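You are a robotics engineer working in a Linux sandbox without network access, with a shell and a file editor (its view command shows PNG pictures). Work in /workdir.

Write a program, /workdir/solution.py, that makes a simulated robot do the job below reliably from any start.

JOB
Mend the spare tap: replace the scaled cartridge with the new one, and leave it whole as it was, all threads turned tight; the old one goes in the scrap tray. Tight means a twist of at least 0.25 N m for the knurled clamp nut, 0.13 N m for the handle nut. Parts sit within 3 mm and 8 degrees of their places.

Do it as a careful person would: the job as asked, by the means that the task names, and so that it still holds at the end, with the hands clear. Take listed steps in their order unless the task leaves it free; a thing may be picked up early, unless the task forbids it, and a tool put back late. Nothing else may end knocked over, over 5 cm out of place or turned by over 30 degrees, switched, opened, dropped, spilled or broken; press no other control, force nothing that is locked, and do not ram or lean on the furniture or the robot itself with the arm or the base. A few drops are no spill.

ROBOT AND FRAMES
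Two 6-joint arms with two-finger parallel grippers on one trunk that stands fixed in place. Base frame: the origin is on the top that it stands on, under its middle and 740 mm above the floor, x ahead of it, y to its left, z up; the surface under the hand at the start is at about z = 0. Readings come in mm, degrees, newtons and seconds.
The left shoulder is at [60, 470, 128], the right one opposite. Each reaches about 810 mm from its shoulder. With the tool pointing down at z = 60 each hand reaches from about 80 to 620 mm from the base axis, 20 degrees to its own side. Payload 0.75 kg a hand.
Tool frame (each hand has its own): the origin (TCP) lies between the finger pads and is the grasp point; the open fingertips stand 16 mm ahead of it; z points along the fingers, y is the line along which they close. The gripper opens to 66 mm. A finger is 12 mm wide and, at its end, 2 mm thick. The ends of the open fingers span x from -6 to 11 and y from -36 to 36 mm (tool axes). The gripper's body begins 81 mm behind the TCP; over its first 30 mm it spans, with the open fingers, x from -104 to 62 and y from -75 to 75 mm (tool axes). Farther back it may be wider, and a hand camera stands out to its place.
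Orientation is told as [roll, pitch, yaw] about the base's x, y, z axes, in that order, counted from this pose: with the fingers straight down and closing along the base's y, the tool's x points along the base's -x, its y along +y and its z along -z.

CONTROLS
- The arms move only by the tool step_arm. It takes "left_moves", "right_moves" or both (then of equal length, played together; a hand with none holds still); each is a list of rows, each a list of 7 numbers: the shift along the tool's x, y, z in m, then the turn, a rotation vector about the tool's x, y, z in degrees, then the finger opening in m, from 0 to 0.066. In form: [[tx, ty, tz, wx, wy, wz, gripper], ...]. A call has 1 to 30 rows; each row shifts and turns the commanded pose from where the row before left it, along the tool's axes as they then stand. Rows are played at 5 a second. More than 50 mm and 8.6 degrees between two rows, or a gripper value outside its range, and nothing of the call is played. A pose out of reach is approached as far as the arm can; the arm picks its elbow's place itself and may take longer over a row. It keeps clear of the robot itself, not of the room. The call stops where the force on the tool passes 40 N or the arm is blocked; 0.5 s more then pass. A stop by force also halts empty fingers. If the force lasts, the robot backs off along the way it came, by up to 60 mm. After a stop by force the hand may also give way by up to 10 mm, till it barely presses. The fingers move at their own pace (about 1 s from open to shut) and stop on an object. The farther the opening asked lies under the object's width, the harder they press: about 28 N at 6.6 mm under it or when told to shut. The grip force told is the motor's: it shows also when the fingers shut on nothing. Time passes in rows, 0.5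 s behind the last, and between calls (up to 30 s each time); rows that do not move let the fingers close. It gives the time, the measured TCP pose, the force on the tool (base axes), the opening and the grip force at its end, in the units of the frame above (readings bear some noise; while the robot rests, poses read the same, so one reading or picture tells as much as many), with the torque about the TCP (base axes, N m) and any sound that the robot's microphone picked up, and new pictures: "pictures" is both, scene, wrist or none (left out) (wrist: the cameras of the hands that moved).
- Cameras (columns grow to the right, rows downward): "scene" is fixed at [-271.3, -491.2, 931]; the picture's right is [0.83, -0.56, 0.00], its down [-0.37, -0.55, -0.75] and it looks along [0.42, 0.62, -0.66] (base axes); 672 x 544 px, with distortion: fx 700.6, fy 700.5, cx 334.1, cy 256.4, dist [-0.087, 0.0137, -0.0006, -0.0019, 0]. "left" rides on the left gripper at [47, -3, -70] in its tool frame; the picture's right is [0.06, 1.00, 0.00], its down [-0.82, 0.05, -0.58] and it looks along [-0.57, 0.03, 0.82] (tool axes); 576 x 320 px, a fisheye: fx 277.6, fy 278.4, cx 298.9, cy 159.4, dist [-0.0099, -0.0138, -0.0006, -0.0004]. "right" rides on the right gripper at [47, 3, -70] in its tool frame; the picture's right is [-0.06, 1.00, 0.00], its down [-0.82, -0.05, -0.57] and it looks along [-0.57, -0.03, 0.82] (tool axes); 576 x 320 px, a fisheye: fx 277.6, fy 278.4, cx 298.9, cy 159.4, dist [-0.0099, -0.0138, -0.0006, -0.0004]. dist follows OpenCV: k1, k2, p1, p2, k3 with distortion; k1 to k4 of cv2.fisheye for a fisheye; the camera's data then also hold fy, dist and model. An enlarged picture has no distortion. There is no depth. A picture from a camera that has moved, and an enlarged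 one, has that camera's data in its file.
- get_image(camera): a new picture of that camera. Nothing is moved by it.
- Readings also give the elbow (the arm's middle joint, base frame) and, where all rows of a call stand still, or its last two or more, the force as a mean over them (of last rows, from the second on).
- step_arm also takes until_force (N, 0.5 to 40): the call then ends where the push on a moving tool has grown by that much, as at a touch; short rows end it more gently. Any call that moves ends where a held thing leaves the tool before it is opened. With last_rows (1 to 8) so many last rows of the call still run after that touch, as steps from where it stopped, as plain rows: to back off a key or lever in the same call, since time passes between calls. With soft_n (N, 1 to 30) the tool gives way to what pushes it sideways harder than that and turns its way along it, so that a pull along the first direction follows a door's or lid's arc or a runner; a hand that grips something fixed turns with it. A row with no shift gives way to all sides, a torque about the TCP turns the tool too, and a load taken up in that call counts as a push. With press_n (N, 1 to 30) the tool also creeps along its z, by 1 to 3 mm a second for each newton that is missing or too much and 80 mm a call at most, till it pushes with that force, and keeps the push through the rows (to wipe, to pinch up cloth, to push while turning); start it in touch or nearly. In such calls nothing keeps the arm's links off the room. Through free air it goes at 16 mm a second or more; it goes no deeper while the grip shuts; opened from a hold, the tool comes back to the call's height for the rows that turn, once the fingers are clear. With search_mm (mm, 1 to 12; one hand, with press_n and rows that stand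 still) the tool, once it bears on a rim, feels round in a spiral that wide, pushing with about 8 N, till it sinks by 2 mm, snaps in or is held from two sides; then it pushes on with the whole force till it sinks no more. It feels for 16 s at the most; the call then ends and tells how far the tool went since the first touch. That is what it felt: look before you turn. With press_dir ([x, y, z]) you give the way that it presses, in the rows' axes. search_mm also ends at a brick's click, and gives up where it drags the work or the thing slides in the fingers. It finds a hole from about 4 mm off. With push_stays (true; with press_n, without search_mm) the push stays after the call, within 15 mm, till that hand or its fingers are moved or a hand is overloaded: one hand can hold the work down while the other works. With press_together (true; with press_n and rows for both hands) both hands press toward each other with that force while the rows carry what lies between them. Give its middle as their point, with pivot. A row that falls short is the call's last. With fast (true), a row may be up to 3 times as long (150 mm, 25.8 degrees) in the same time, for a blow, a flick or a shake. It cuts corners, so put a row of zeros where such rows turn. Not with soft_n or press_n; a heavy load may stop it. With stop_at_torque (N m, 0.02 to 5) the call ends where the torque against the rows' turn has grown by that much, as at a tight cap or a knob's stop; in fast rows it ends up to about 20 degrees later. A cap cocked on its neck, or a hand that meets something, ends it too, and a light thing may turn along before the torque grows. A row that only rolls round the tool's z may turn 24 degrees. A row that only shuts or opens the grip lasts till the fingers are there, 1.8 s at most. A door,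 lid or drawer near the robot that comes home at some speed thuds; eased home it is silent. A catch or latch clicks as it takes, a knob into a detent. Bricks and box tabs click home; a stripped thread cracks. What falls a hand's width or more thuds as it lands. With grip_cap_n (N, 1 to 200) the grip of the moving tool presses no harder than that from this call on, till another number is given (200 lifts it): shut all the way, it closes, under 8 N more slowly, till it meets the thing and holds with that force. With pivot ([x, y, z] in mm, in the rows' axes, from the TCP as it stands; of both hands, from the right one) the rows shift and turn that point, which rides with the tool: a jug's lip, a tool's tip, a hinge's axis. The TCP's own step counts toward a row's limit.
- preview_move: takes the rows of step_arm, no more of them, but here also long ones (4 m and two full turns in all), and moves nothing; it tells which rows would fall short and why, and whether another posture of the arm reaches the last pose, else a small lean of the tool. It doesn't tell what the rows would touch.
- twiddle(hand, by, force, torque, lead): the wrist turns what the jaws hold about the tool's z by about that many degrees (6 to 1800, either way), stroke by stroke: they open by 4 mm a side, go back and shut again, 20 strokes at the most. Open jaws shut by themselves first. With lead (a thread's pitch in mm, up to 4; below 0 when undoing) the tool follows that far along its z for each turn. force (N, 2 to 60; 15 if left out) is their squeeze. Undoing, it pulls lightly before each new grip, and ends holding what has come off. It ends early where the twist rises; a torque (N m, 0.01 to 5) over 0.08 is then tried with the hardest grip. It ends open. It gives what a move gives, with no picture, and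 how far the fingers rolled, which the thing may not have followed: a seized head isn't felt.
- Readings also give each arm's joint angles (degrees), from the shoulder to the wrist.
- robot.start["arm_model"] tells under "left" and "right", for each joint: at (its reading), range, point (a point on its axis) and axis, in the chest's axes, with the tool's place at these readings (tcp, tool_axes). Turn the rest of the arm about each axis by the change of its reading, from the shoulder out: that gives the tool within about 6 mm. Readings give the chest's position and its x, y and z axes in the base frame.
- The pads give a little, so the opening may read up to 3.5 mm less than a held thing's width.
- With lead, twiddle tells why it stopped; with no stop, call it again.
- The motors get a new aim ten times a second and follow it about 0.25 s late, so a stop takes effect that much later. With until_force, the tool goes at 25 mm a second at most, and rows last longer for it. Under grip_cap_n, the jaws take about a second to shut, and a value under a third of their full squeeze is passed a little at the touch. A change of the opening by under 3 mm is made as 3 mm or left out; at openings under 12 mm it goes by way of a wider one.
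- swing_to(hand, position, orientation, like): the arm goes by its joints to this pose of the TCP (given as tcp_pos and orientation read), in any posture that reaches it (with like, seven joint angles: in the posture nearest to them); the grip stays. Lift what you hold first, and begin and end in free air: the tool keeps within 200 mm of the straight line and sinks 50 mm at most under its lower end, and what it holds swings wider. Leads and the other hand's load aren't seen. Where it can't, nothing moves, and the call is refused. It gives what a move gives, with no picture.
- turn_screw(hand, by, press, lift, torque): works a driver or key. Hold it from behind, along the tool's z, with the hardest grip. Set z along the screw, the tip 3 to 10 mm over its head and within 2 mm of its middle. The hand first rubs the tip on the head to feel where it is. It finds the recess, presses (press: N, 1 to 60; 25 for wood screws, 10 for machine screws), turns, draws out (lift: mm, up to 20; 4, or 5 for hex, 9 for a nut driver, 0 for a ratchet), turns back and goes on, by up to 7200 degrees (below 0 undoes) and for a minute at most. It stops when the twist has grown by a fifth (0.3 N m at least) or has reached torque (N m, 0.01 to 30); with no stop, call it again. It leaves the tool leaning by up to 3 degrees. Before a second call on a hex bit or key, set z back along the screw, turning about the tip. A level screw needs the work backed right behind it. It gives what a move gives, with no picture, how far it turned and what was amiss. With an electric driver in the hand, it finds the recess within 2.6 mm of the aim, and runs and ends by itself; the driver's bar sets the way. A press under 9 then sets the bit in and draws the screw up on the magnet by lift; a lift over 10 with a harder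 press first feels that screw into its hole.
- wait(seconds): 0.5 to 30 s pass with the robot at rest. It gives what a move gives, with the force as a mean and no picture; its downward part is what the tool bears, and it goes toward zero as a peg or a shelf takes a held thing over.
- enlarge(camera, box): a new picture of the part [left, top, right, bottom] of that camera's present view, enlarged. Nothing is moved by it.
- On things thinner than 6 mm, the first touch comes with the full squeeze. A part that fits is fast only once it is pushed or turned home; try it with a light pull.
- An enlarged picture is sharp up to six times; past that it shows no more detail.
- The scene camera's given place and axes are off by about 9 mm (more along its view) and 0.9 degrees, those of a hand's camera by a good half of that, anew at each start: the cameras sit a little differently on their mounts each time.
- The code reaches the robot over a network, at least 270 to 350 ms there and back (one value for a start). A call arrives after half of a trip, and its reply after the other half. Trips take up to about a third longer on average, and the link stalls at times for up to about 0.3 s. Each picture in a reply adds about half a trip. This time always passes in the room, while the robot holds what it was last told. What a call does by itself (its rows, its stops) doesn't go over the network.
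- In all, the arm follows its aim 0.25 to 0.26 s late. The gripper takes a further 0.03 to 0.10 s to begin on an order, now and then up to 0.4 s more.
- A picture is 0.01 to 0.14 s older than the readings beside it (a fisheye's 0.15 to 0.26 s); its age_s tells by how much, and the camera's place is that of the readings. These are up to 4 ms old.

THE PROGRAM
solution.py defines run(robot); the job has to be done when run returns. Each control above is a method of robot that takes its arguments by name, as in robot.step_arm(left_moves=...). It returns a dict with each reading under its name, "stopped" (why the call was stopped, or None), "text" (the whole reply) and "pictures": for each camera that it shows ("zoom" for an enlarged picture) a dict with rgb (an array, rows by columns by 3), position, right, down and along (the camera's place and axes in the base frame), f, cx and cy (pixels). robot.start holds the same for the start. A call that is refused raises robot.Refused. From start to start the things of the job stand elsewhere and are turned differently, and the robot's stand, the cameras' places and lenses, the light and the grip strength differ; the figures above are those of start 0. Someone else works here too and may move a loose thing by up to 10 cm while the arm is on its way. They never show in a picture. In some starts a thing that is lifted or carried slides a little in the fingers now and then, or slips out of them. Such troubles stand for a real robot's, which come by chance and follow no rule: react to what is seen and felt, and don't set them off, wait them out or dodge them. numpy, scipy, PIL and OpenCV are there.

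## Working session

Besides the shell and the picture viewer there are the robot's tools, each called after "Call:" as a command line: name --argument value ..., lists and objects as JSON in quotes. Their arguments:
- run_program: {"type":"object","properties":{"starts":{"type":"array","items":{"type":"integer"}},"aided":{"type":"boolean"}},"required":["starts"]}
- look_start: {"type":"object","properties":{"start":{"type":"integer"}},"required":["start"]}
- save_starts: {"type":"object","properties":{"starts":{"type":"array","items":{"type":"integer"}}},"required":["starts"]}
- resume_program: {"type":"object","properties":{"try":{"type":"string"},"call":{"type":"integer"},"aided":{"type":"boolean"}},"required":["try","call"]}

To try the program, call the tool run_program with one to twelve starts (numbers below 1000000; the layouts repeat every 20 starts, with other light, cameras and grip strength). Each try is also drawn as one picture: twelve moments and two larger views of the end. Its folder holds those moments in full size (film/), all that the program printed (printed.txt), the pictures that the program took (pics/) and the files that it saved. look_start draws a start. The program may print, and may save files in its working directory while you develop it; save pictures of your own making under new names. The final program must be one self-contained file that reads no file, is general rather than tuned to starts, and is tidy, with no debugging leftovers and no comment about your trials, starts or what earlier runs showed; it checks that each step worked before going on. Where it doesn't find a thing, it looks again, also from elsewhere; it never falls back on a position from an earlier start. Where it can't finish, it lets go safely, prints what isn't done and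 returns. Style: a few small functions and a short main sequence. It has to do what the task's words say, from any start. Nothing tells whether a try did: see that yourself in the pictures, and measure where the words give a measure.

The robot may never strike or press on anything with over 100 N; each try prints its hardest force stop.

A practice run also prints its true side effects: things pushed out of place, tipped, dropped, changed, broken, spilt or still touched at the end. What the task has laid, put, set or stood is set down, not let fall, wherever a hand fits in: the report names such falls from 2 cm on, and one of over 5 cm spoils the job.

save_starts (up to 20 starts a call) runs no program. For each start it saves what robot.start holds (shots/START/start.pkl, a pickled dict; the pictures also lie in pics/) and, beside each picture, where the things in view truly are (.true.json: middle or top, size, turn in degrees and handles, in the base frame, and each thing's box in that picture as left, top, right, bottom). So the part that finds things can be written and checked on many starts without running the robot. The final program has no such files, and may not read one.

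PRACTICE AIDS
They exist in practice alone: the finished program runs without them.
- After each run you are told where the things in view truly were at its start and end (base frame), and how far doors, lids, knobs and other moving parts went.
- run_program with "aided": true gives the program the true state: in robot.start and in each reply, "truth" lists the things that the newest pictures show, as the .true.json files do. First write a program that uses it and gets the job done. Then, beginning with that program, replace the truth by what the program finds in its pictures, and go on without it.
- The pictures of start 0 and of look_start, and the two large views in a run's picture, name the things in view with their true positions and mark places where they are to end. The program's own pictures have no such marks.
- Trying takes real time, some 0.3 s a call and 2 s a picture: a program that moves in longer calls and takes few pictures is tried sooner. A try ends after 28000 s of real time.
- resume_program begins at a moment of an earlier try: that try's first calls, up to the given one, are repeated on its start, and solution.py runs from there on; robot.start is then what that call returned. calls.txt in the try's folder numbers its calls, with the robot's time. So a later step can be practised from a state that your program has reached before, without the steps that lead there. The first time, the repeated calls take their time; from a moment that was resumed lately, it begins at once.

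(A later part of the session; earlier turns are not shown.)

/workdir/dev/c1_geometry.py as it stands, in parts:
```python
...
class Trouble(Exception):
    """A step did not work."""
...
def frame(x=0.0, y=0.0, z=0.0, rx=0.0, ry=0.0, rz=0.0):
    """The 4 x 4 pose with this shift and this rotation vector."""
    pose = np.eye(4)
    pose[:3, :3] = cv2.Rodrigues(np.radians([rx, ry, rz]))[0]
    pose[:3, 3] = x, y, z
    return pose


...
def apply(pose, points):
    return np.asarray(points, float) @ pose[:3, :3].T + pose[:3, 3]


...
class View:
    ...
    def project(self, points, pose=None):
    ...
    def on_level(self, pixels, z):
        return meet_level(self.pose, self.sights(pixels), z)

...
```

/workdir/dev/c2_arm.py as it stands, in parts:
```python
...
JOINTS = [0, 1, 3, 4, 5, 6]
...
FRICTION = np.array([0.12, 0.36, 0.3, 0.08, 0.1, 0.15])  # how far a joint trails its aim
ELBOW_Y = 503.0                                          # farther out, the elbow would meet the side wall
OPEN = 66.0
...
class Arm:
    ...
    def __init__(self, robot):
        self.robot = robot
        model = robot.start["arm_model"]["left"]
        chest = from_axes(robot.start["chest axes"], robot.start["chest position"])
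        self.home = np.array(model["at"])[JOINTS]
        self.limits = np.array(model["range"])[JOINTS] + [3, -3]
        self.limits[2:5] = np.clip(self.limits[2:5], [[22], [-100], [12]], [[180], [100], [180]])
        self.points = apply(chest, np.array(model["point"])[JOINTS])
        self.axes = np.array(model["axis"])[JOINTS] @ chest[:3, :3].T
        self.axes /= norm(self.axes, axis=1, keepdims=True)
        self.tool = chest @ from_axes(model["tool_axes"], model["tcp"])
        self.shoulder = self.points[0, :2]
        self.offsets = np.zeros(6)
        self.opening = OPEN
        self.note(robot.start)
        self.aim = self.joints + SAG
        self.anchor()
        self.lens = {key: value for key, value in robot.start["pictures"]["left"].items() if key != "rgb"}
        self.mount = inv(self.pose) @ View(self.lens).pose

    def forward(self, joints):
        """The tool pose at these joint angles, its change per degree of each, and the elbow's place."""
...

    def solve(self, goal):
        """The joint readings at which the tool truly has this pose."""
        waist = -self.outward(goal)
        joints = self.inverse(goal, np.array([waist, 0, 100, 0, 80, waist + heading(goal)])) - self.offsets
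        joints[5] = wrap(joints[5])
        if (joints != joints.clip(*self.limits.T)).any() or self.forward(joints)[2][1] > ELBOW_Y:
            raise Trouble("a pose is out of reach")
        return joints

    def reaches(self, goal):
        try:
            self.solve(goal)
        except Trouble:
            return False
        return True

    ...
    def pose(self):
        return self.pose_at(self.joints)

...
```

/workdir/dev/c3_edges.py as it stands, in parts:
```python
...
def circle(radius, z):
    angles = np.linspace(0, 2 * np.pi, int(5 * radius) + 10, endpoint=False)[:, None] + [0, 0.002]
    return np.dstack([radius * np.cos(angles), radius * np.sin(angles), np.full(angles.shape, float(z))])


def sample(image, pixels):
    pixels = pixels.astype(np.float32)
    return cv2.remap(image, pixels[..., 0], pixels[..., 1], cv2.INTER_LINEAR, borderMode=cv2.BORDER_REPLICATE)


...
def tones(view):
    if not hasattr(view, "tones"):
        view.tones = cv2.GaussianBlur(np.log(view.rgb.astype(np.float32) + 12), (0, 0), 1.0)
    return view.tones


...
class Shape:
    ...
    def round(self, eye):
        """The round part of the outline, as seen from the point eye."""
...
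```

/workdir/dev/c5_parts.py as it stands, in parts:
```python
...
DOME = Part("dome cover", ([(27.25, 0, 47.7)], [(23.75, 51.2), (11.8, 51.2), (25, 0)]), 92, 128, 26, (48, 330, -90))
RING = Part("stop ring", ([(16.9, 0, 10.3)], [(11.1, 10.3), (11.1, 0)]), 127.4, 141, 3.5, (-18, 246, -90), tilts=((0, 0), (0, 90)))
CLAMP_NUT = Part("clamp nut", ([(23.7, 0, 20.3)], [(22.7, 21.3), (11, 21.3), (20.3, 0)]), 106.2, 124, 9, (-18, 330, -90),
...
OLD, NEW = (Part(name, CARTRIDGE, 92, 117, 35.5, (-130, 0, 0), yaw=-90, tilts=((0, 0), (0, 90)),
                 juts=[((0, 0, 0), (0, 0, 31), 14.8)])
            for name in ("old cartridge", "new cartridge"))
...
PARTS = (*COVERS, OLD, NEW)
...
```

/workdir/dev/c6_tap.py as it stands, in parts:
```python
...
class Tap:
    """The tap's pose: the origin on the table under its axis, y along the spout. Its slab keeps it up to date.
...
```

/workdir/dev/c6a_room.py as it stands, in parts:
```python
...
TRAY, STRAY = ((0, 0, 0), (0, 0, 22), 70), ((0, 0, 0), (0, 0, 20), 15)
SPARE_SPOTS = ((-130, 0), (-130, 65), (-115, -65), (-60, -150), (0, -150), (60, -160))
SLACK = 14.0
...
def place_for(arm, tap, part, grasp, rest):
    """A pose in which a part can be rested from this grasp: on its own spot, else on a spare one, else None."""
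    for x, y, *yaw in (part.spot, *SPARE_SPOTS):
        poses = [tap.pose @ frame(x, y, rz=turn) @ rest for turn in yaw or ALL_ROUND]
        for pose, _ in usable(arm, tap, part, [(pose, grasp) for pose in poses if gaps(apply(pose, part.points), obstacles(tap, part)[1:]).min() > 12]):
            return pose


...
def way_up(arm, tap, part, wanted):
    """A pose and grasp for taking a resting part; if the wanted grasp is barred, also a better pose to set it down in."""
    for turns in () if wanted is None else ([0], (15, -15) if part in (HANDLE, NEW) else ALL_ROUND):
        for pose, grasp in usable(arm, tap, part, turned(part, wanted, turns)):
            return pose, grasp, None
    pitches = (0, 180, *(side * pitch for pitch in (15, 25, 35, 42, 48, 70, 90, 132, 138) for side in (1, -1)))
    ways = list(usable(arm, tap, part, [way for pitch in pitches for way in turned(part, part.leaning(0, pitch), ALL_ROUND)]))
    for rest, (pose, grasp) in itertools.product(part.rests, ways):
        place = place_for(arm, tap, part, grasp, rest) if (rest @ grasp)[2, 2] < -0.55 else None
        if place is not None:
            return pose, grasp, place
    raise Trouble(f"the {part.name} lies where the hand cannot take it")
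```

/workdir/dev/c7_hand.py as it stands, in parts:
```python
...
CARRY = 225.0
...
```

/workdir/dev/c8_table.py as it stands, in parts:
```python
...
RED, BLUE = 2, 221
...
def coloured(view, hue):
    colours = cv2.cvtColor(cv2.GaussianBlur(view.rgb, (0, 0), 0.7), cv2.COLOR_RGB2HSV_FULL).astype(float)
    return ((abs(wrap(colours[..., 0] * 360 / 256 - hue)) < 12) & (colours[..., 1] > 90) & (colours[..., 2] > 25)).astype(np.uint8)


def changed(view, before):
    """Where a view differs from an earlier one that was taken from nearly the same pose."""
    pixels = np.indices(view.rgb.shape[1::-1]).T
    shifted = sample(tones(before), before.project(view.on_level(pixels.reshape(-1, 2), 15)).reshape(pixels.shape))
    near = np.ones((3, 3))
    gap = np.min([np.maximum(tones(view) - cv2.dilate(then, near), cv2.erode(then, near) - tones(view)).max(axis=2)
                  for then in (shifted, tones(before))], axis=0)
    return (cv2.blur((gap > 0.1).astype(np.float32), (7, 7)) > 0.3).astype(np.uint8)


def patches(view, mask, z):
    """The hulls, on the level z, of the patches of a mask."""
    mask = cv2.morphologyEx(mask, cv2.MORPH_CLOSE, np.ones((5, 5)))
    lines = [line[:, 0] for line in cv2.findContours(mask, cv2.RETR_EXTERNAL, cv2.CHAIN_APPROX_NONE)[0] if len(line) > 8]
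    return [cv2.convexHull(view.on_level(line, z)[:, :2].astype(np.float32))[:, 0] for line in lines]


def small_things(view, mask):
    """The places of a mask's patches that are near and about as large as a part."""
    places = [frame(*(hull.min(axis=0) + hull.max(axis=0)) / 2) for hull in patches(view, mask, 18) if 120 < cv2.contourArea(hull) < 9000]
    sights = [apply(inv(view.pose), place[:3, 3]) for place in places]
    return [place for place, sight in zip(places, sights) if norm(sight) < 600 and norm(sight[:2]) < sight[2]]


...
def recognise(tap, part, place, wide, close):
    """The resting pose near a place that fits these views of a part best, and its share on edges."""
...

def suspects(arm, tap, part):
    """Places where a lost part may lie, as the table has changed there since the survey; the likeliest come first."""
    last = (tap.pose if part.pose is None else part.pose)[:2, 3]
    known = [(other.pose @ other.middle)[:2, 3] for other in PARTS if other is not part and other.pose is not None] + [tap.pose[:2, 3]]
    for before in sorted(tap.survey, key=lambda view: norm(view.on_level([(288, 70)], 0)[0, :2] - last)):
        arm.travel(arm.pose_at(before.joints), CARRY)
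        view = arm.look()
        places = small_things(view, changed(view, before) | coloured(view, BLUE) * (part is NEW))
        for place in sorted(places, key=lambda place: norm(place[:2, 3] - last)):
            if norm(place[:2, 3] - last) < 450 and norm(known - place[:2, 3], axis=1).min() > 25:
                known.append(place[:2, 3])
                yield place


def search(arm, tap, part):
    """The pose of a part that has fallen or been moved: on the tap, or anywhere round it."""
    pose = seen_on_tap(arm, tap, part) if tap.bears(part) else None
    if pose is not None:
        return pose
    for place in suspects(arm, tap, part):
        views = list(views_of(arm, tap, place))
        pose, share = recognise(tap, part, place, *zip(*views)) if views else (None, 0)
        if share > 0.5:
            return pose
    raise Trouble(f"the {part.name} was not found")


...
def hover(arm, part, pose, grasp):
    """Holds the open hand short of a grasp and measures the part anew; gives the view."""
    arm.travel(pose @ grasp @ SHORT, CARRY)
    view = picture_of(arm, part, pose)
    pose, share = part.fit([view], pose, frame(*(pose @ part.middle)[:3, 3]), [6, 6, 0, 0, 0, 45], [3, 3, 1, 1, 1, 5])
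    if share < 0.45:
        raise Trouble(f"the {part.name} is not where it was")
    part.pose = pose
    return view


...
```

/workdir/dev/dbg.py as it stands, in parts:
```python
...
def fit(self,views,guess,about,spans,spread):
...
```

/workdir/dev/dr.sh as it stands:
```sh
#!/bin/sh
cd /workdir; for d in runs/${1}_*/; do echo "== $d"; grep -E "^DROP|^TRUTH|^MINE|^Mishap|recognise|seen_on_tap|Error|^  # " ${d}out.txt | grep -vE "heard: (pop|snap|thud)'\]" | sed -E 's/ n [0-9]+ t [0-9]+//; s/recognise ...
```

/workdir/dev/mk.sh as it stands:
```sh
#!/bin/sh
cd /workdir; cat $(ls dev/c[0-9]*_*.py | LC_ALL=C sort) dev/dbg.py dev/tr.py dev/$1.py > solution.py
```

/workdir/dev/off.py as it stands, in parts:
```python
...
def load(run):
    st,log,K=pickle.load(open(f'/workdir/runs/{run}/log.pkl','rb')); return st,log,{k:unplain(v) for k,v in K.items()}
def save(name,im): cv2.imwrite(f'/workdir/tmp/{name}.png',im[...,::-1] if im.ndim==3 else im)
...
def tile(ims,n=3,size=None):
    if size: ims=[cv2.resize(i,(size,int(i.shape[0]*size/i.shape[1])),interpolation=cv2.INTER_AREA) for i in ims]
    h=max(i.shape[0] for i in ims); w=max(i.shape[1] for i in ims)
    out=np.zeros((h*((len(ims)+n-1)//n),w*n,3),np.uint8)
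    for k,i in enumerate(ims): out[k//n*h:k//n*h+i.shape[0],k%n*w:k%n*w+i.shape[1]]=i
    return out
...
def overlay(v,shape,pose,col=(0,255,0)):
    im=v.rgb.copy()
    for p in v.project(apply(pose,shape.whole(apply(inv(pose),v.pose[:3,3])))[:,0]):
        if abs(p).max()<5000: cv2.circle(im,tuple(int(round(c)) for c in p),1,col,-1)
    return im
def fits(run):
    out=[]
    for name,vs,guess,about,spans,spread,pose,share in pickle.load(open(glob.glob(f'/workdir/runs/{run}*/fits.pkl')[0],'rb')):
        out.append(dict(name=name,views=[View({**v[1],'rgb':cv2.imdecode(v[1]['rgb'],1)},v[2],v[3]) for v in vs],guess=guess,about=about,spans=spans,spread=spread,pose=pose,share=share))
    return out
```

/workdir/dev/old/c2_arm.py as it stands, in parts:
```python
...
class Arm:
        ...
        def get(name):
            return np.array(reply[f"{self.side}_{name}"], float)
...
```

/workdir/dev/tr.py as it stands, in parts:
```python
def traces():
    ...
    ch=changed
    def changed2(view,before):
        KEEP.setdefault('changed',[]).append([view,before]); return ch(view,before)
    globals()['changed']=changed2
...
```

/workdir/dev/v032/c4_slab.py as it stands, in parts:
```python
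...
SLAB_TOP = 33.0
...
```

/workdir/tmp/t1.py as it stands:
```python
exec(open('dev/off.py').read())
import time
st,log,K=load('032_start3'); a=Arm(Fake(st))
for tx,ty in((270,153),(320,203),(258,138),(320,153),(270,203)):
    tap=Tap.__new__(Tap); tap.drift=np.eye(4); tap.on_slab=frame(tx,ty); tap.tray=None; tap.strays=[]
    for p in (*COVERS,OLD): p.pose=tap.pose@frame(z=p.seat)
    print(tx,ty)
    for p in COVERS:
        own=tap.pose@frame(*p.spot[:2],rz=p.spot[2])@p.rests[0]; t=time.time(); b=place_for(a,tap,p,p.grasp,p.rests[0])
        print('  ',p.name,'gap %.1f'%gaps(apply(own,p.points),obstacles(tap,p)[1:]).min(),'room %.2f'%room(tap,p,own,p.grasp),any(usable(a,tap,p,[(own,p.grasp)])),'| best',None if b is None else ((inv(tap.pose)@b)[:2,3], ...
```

View /workdir/tmp/a.png

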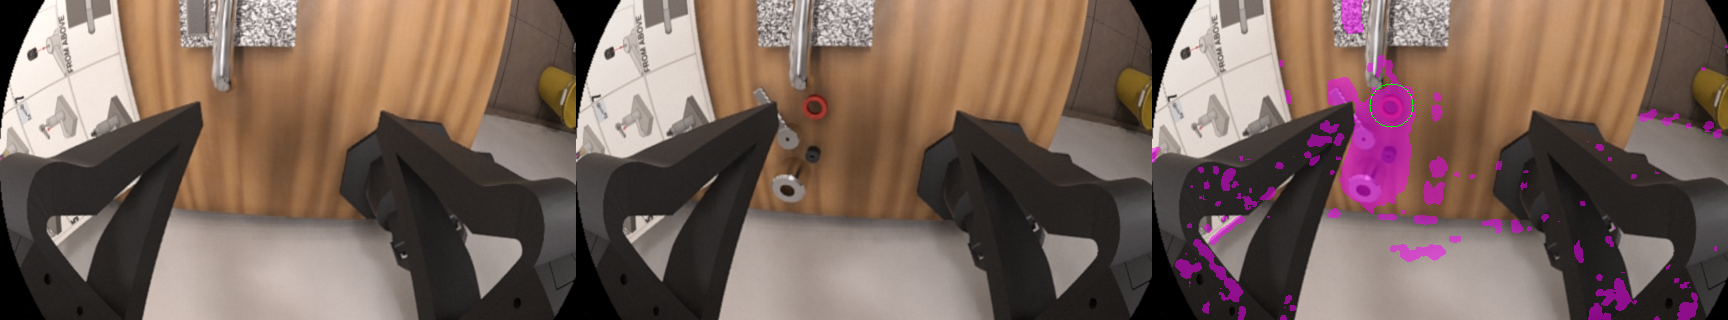

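```bash
cd /workdir && cat > tmp/t6.py <<'E'
exec(open('dev/off.py').read())
import time
ims=[]
for run in ('034_start7','034_start8','034_start16'):
    st,log,K=load(run)
    for name,T,place,wide,close in K.get('missed',[]):
        if not wide: print(run,name,'no views'); continue
        part=[p for p in PARTS if p.name==name][0]; tap=Tap.__new__(Tap); tap.drift=np.eye(4); tap.on_slab=T
        t=time.time(); pose,share=recognise(tap,part,place,wide,close); print(run,name,(inv(T)@place)[:2,3],(inv(T)@pose@part.middle)[:3,3],round(pose[2,2],2),'share %.2f'%share,'%.0fs'%(time.time()-t))
        ims+=[overlay(v,part,pose) for v in close]
for run,names in (('034_start16',['stop ring']),('034_start8',['dome cover'])):
    for f in fits(run):
        if f['name'] in names and f['share']<0.45 and f['spans'][0]==6: ims.append(overlay(f['views'][0],[p for p in PARTS if p.name==f['name']][0],f['pose'])); print(f['name'],f['share'])
save('a',tile(ims,4,430))
E
rm -f tmp/a.png; python3 tmp/t6.py
```

```text
034_start7 old cartridge [-126.01   44.99] [-128.46   49.18   18.33] 0.0 share 0.50 10s
034_start8 handle [-54.89  61.97] [-54.58  62.85  44.81] -1.0 share 0.42 60s
034_start16 handle nut no views
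034_start16 dome cover [111.04  55.96] [110.5   57.55  26.47] -1.0 share 0.66 13s
034_start16 clamp nut [  0.   256.01] [ -3.43 257.33  12.83] 1.0 share 0.87 7s
034_start16 old cartridge no views
stop ring 0.06934494
dome cover 0.29299596
```

View /workdir/tmp/a.png

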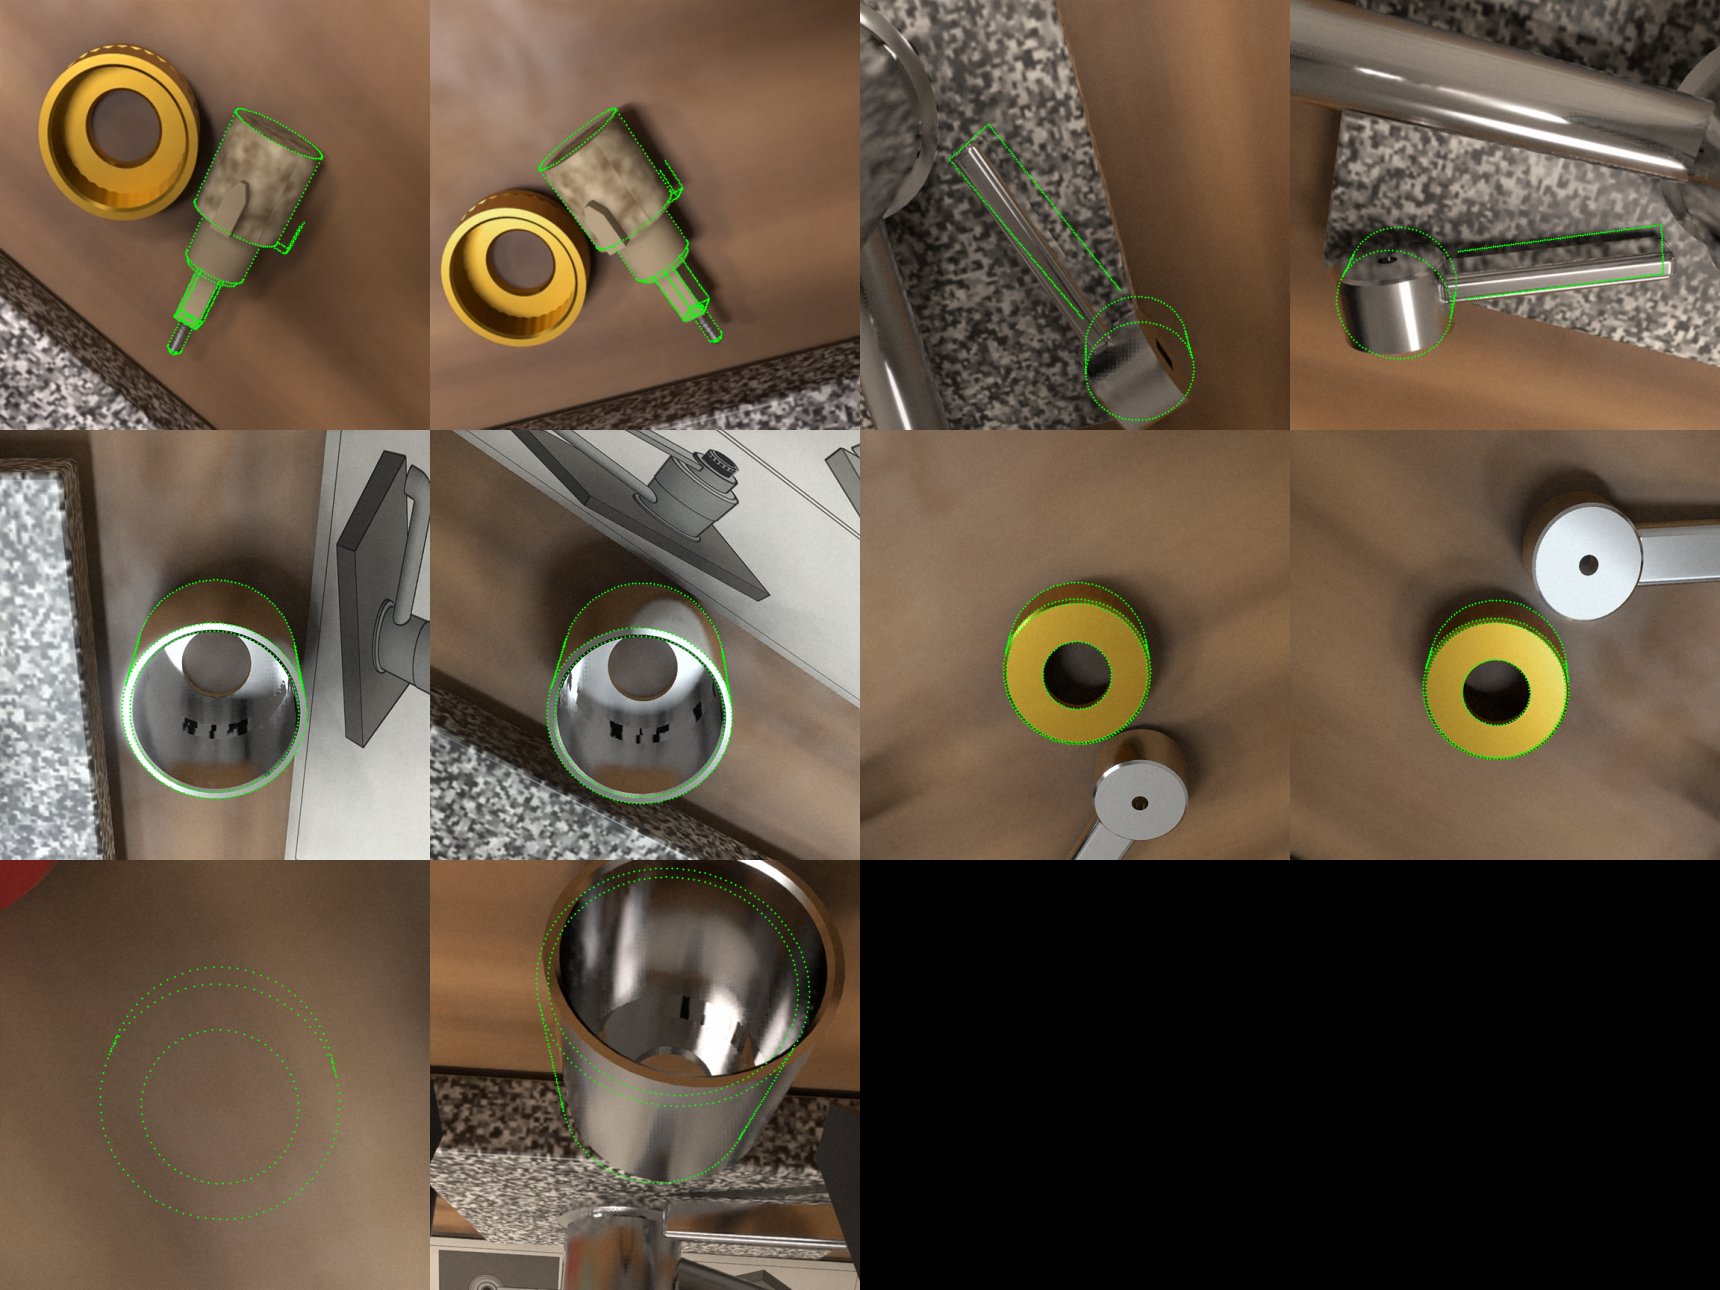

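```bash
cd /workdir && f(){ grep -vE "so far|   truth|roll|sight" runs/$1/out.txt | sed -n "/^MINE  found $2/,/^Mishap/p" | grep -v "^  recognise" | cut -c1-210 | head -$3; }; f 034_start16 "stop ring" 24; echo; f 034_start8 "dome" 22
```

```text
MINE  found stop ring [ 14.66 -71.28  40.6 ] tilt 0 yaw -0
TRUTH found stop ring [ 14. -71.  38.] tilt 0 yaw 166.0
 way_up -> ([ 283.95  136.28   35.04    0.14   -0.27 -105.  ], [   6.64    0.     17.75   -0.   -155.     -0.  ], [138.99 206.98  -0.41  -0.03  -0.11 150.25]) n 306 t 688
  fit 7 stop ring off [ 0.1  -1.22 -1.55 -0.66  0.19 -0.  ] share 0.71
 close_on -> None n 318 t 728
    fit 8 stop ring off [-0.21  0.24  0.64 -0.02  4.76  0.  ] share 0.66
  inspect stop ring -> True n 323 t 741
  sink -> 2.43 n 330 t 751
    fit 9 stop ring off [-0.15  0.07  0.28  0.01 -0.77  0.  ] share 0.66
  inspect stop ring -> False n 331 t 751
 set_down -> None n 335 t 758
 way_up -> ([138.58 204.32   1.8    0.96  -0.   149.93], [   0.      0.     19.5   127.28 -127.28   -0.  ], None) n 335 t 758
  fit 10 stop ring off [ 0.01 -0.35  0.09 -0.    0.02 -0.  ] share 0.07
 pick_up RAISES Trouble('the stop ring is not where it was') n 339
Mishap stop ring the stop ring is not where it was

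MINE  found dome cover [110.03 226.19  24.85] tilt 180 yaw -1
TRUTH found dome cover [113. 225.  25.] tilt 180 yaw -71.0
 way_up -> ([ 381.74  438.98   49.72 -173.44   46.47    0.29], [-10.19   0.    20.68   0.    42.     0.  ], [118.89 209.75  26.87  -0.51  90.13   0.6 ]) n 476 t 1415
  fit 16 dome cover off [-1.75 -1.59 -1.17 -0.34  0.38 -0.  ] share 0.65
 close_on -> None n 487 t 1460
    fit 17 dome cover off [ 0.22 -0.02  0.29 -0.03 -2.3  -0.  ] share 0.49
  inspect dome cover -> True n 493 t 1480
  sink -> 2.42 n 501 t 1491
    fit 18 dome cover off [ 0.07  0.    5.8  -0.1   2.13 -0.  ] share 0.50
  inspect dome cover -> True n 502 t 1491
 set_down -> None n 506 t 1498
 way_up -> ([122.64 209.11  26.47  -0.51  92.3    0.47], [-11.15   0.    21.96   0.    48.     0.  ], [118.89 209.75  26.87  -0.51  90.13   0.6 ]) n 506 t 1498
  fit 19 dome cover off [ 3.94  6.06  0.16  0.02 -0.34  0.  ] share 0.29
 pick_up RAISES Trouble('the dome cover is not where it was') n 510
Mishap dome cover the dome cover is not where it was
```

```bash
cd /workdir && cat > tmp/t7.py <<'E'
exec(open('dev/off.py').read())
def covered(view, points):
    mask=np.zeros(view.rgb.shape[:2],np.uint8)
    cv2.fillConvexPoly(mask, cv2.convexHull(view.project(points).clip(-2000,2000).astype(np.int32)), 1)
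    return mask
def changed2(view,before,T):
    pixels = np.indices(view.rgb.shape[1::-1]).T
    ground = view.on_level(pixels.reshape(-1, 2), 15)
    then = sample(tones(before), before.project(ground).reshape(pixels.shape))
    near = np.ones((3, 3))
    def mix(t): return t @ np.array([[1/3/0.4]*3,[1/0.16,0,-1/0.16],[1/0.1,-1/0.1,0]],np.float32).T
    now, was = mix(tones(view)), mix(then)
    gap = np.maximum(now - cv2.dilate(was, near), cv2.erode(was, near) - now).max(axis=2)
    x,y,_=apply(inv(T),ground).T.reshape(3,*gap.shape)
    slab=(abs(x)<80)&(abs(y-20)<110)
    wood=cv2.erode(((then[...,0]-then[...,2]>0.3)&(then[...,0]>3.9)).astype(np.uint8),np.ones((3,3)))>0
    return ((gap>1)&(wood|slab)&(abs(x)<300)&(abs(y-50)<370)).astype(np.uint8)
import sys
run=sys.argv[1]
st,log,K=load(run); D=K['drops']+[[0,0,len(K['changed'])]]
ims=[]
for k,d in enumerate(D[:-1]):
    for v,b in K['changed'][d[2]:D[k+1][2]][:2]:
        m=changed2(v,b,d[5]); im=v.rgb.copy(); im[m>0]=im[m>0]//2+np.array([127,0,127],np.uint8)
        p=v.project(apply(d[5],d[1][0])); cv2.circle(im,tuple(int(c) for c in p),25,(0,255,0),1); cv2.putText(im,d[0],(5,20),0,0.6,(255,255,0),2)
        ims.append(im)
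save('a',tile(ims[:12],3))
E
rm -f tmp/a.png; python3 tmp/t7.py 034_start7
```

```text
(no output)
```

View /workdir/tmp/a.png

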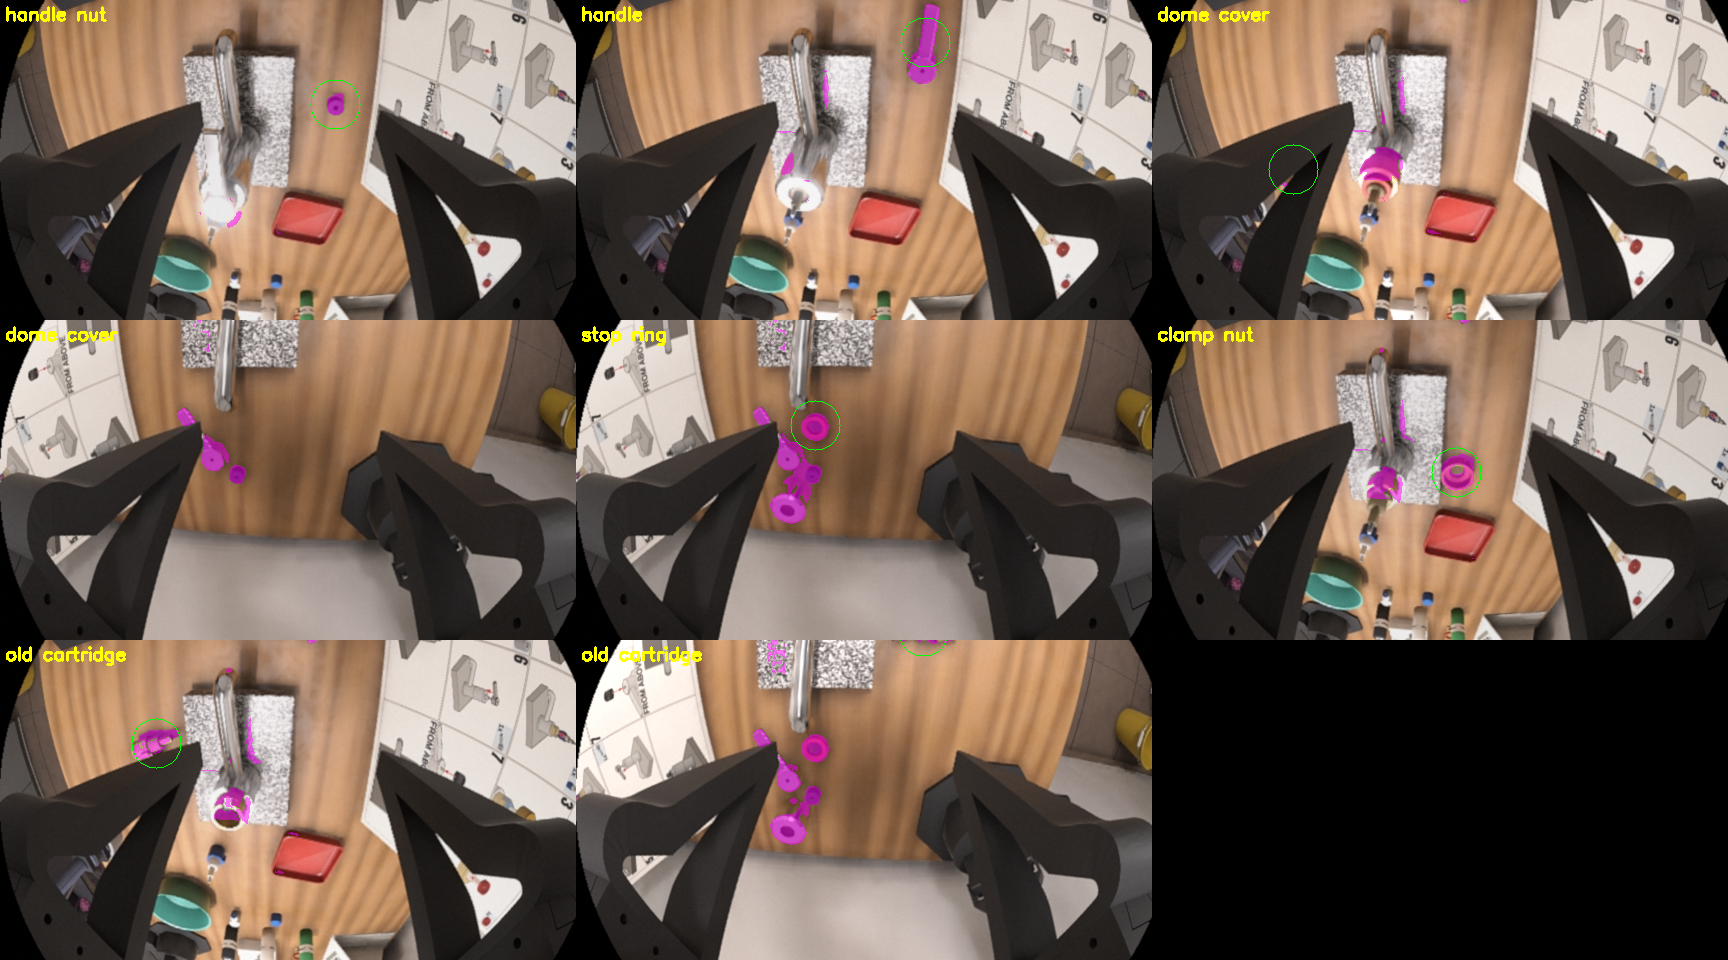

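```bash
cd /workdir && python3 - <<'E'
p='dev/c8_table.py'; s=open(p).read()
a=s.index("def changed("); b=s.index("def patches(")
s=s[:a]+'''def changed(tap, view, before):
    """Where the wood, the tray or the slab looks unlike an earlier view from nearly the same pose; soft shadows don't count."""
    pixels = np.indices(view.rgb.shape[1::-1]).T
    ground = view.on_level(pixels.reshape(-1, 2), 15).reshape(*pixels.shape[:2], 3)
    then, near = sample(tones(before), before.project(ground)), np.ones((3, 3))
    now, was = (image @ np.float32([[0.8, 0.8, 0.8], [6, 0, -6], [10, -10, 0]]).T for image in (tones(view), then))
    unlike = np.maximum(now - cv2.dilate(was, near), cv2.erode(was, near) - now).max(axis=2) > 1
    reddish = cv2.erode(np.uint8((then[..., 0] > then[..., 2] + 0.3) & (then[..., 0] > 3.9)), near) > 0
    off = abs(apply(inv(tap.pose), ground)[..., :2] - [0, 20])
    return np.uint8(unlike & (reddish | (off < [80, 110]).all(axis=2)) & (off < [300, 400]).all(axis=2))


def without(view, mask, things):
    """A mask, cleared of the silhouettes of things, each given by its points."""
    hidden = np.zeros_like(mask)
    for points in things:
        if apply(inv(view.pose), points)[:, 2].min() > 0:
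            cv2.fillConvexPoly(hidden, cv2.convexHull(view.project(points).astype(np.int32)), 1)
    return mask * (cv2.dilate(hidden, np.ones((7, 7))) == 0)


'''+s[b:]
s=s.replace("if 120 < cv2.contourArea(hull) < 9000]","if 200 < cv2.contourArea(hull) < 9000]")
a=s.index("def suspects("); b=s.index("def search(")
s=s[:a]+'''def suspects(arm, tap, part):
    """Places where a lost part may lie, as the table has changed there since the survey; the nearest come first."""
    last, tried = (tap.pose if part.pose is None else part.pose)[:2, 3], [tap.pose[:2, 3]]
    known = [apply(other.pose, other.points) for other in PARTS if other is not part and other.pose is not None]
    known.append(apply(tap.pose, np.concatenate([circle(24, SLAB_TOP), circle(28, 140), circle(17, 183)])[:, 0]))
    for before in sorted(tap.survey, key=lambda view: norm(view.on_level([(288, 70)], 0)[0, :2] - last)):
        arm.travel(arm.pose_at(before.joints), CARRY)
        view = arm.look()
        mask = changed(tap, view, before) | coloured(view, BLUE) * (part is NEW)
        for place in sorted(small_things(view, without(view, mask, known)), key=lambda place: norm(place[:2, 3] - last)):
            if norm(tried - place[:2, 3], axis=1).min() > 15:
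                tried.append(place[:2, 3])
                yield place


'''+s[b:]
s=s.replace('''    pose, share = part.fit([view], pose, frame(*(pose @ part.middle)[:3, 3]), [6, 6, 0, 0, 0, 45], [3, 3, 1, 1, 1, 5])
    if share < 0.45:
        raise Trouble(f"the {part.name} is not where it was")
    part.pose = pose
    return view
''','''    for span in (6, 20):
        found, share = part.fit([view], pose, frame(*(pose @ part.middle)[:3, 3]), [span, span, 0, 0, 0, 45], [3, 3, 1, 1, 1, 5])
        if share > 0.45:
            part.pose = found
            return view
    raise Trouble(f"the {part.name} is not where it was")
''')
open(p,'w').write(s)

p='dev/c5_parts.py'; s=open(p).read()
s=s.replace("(-18, 246, -90), tilts=((0, 0), (0, 90)))","(-18, 246, -90), tilts=[(0, 0)])")
open(p,'w').write(s)

p='dev/c6a_room.py'; s=open(p).read()
s=s.replace("(0, 180, *(side * pitch for pitch in (15, 25, 35, 42, 48, 70, 90, 132, 138) for side in (1, -1)))","(0, 15, -15, 25, -25, 35, -35, 50, -40, 70, -70, 90, -90, 140, -130, 180)")
s=s.replace('''    """A pose in which a part can be rested from this grasp: on its own spot, else on a spare one, else None."""
    for x, y, *yaw in (part.spot, *SPARE_SPOTS):''','''    """A pose in which a part can be rested from this grasp: upright on its own spot, else on a spare one, else None."""
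    for x, y, *yaw in [part.spot] * (rest is part.rests[0]) + SPARE_SPOTS:''')
s=s.replace("SPARE_SPOTS = ((-130, 0), (-130, 65), (-115, -65), (-60, -150), (0, -150), (60, -160))","SPARE_SPOTS = [(-130, 0), (-130, 65), (-115, -65), (-60, -150), (0, -150), (60, -160)]")
open(p,'w').write(s)

p='dev/c2_arm.py'; s=open(p).read()
s=s.replace("ELBOW_Y = 503.0 ","ELBOW_Y = 508.0 ")
s=s.replace('''        self.limits = np.array(model["range"])[JOINTS] + [3, -3]
        self.limits[2:5] = np.clip(self.limits[2:5], [[22], [-100], [12]], [[180], [100], [180]])''','''        self.limits = np.array(model["range"], float)[JOINTS]
        self.limits[2:5] = np.clip(self.limits[2:5], [[18], [-100], [8]], [[180], [100], [180]])''')
s=s.replace('''    def solve(self, goal):
        """The joint readings at which the tool truly has this pose."""''','''    def solve(self, goal, margin=0.0):
        """The joint readings at which the tool truly has this pose, so many degrees inside their limits."""''')
s=s.replace('''        if (joints != joints.clip(*self.limits.T)).any() or self.forward(joints)[2][1] > ELBOW_Y:''','''        if (joints != joints.clip(*(self.limits + [margin, -margin]).T)).any() or self.forward(joints)[2][1] + 1.5 * margin > ELBOW_Y:''')
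s=s.replace("            self.solve(goal)\n        except","            self.solve(goal, margin=4.0)\n        except")
open(p,'w').write(s)
p='dev/tr.py'; s=open(p).read()
s=s.replace("def changed2(view,before):","def changed2(tap,view,before):").replace("return ch(view,before)","return ch(tap,view,before)")
open(p,'w').write(s)
E
cat > tmp/t8.py <<'E'
exec(open('dev/off.py').read())
import sys
for run in sys.argv[1:]:
    st,log,K=load(run); D=K['drops']+[[0,0,len(K['changed'])]]; cnt={}
    for k,d in enumerate(D[:-1]):
        i=cnt[d[0]]=cnt.get(d[0],-1)+1
        S=pickle.load(open(f'runs/{run}/state_dropped {d[0]} {i}.pkl','rb'))
        for n,v in S['parts'].items(): globals()[n].__dict__.update(v)
        part=[p for p in PARTS if p.name==d[0]][0]; tap=Tap.__new__(Tap); tap.drift=np.eye(4); tap.on_slab=d[5]
        pairs=K['changed'][d[2]:D[k+1][2]]
        if not pairs: continue
        class A:
            it=iter(pairs)
            def travel(s,*a): pass
            def pose_at(s,j): pass
            def look(s): return next(s.it)[0]
        tap.survey=[b for v,b in pairs]
        out=[(inv(tap.pose)@p)[:2,3] for p in suspects(A(),tap,part)]
        print(run,d[0],d[1][0],len(pairs),'views;',' '.join(('*%.0f*'%norm(o-d[1][0][:2]) if norm(o-d[1][0][:2])<45 else '(%d,%d)'%tuple(o)) for o in out))
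E
python3 tmp/t8.py 034_start7 034_start8 034_start16; python3 tmp/t1.py | grep -c True
```

```text
034_start7 handle nut [129.  50.   9.] 1 views; *5*
034_start7 handle [136. 136.   9.] 1 views; (12,67) *2*
034_start7 dome cover [-180.  -71.   25.] 7 views; (13,59) (73,80) (-14,-190) *1*
034_start7 stop ring [  5. 212.   5.] 1 views; *5*
034_start7 clamp nut [ 95. -35.  11.] 1 views; (19,48) *6*
034_start7 old cartridge [-126.   45.   17.] 10 views; (18,49) *4* (49,81) (3,204) (72,80) (52,63) (41,364)
034_start8 handle nut [-93. -15.   9.] 1 views; *3*
034_start8 handle [-55.  62.  47.] 9 views; *33* (72,88) *16* *42*
034_start8 dome cover [113. 225.  25.] 1 views; (31,93) (-78,100) *31*
034_start8 stop ring [150.   0.   5.] 1 views; (-54,-21) (-94,82) *9* (12,-178)
034_start16 handle [ 43. 259.   9.] 1 views; *9*
034_start16 stop ring [ 14. -71.  38.] 3 views; *4* *15*
034_start16 clamp nut [  0. 256.  11.] 1 views; *7*
034_start16 old cartridge [237. 432.  14.] 1 views; (-5,283) *39*
25
```

```bash
cd /workdir; sh dev/mk.sh e10
```

```text
(no output)
```

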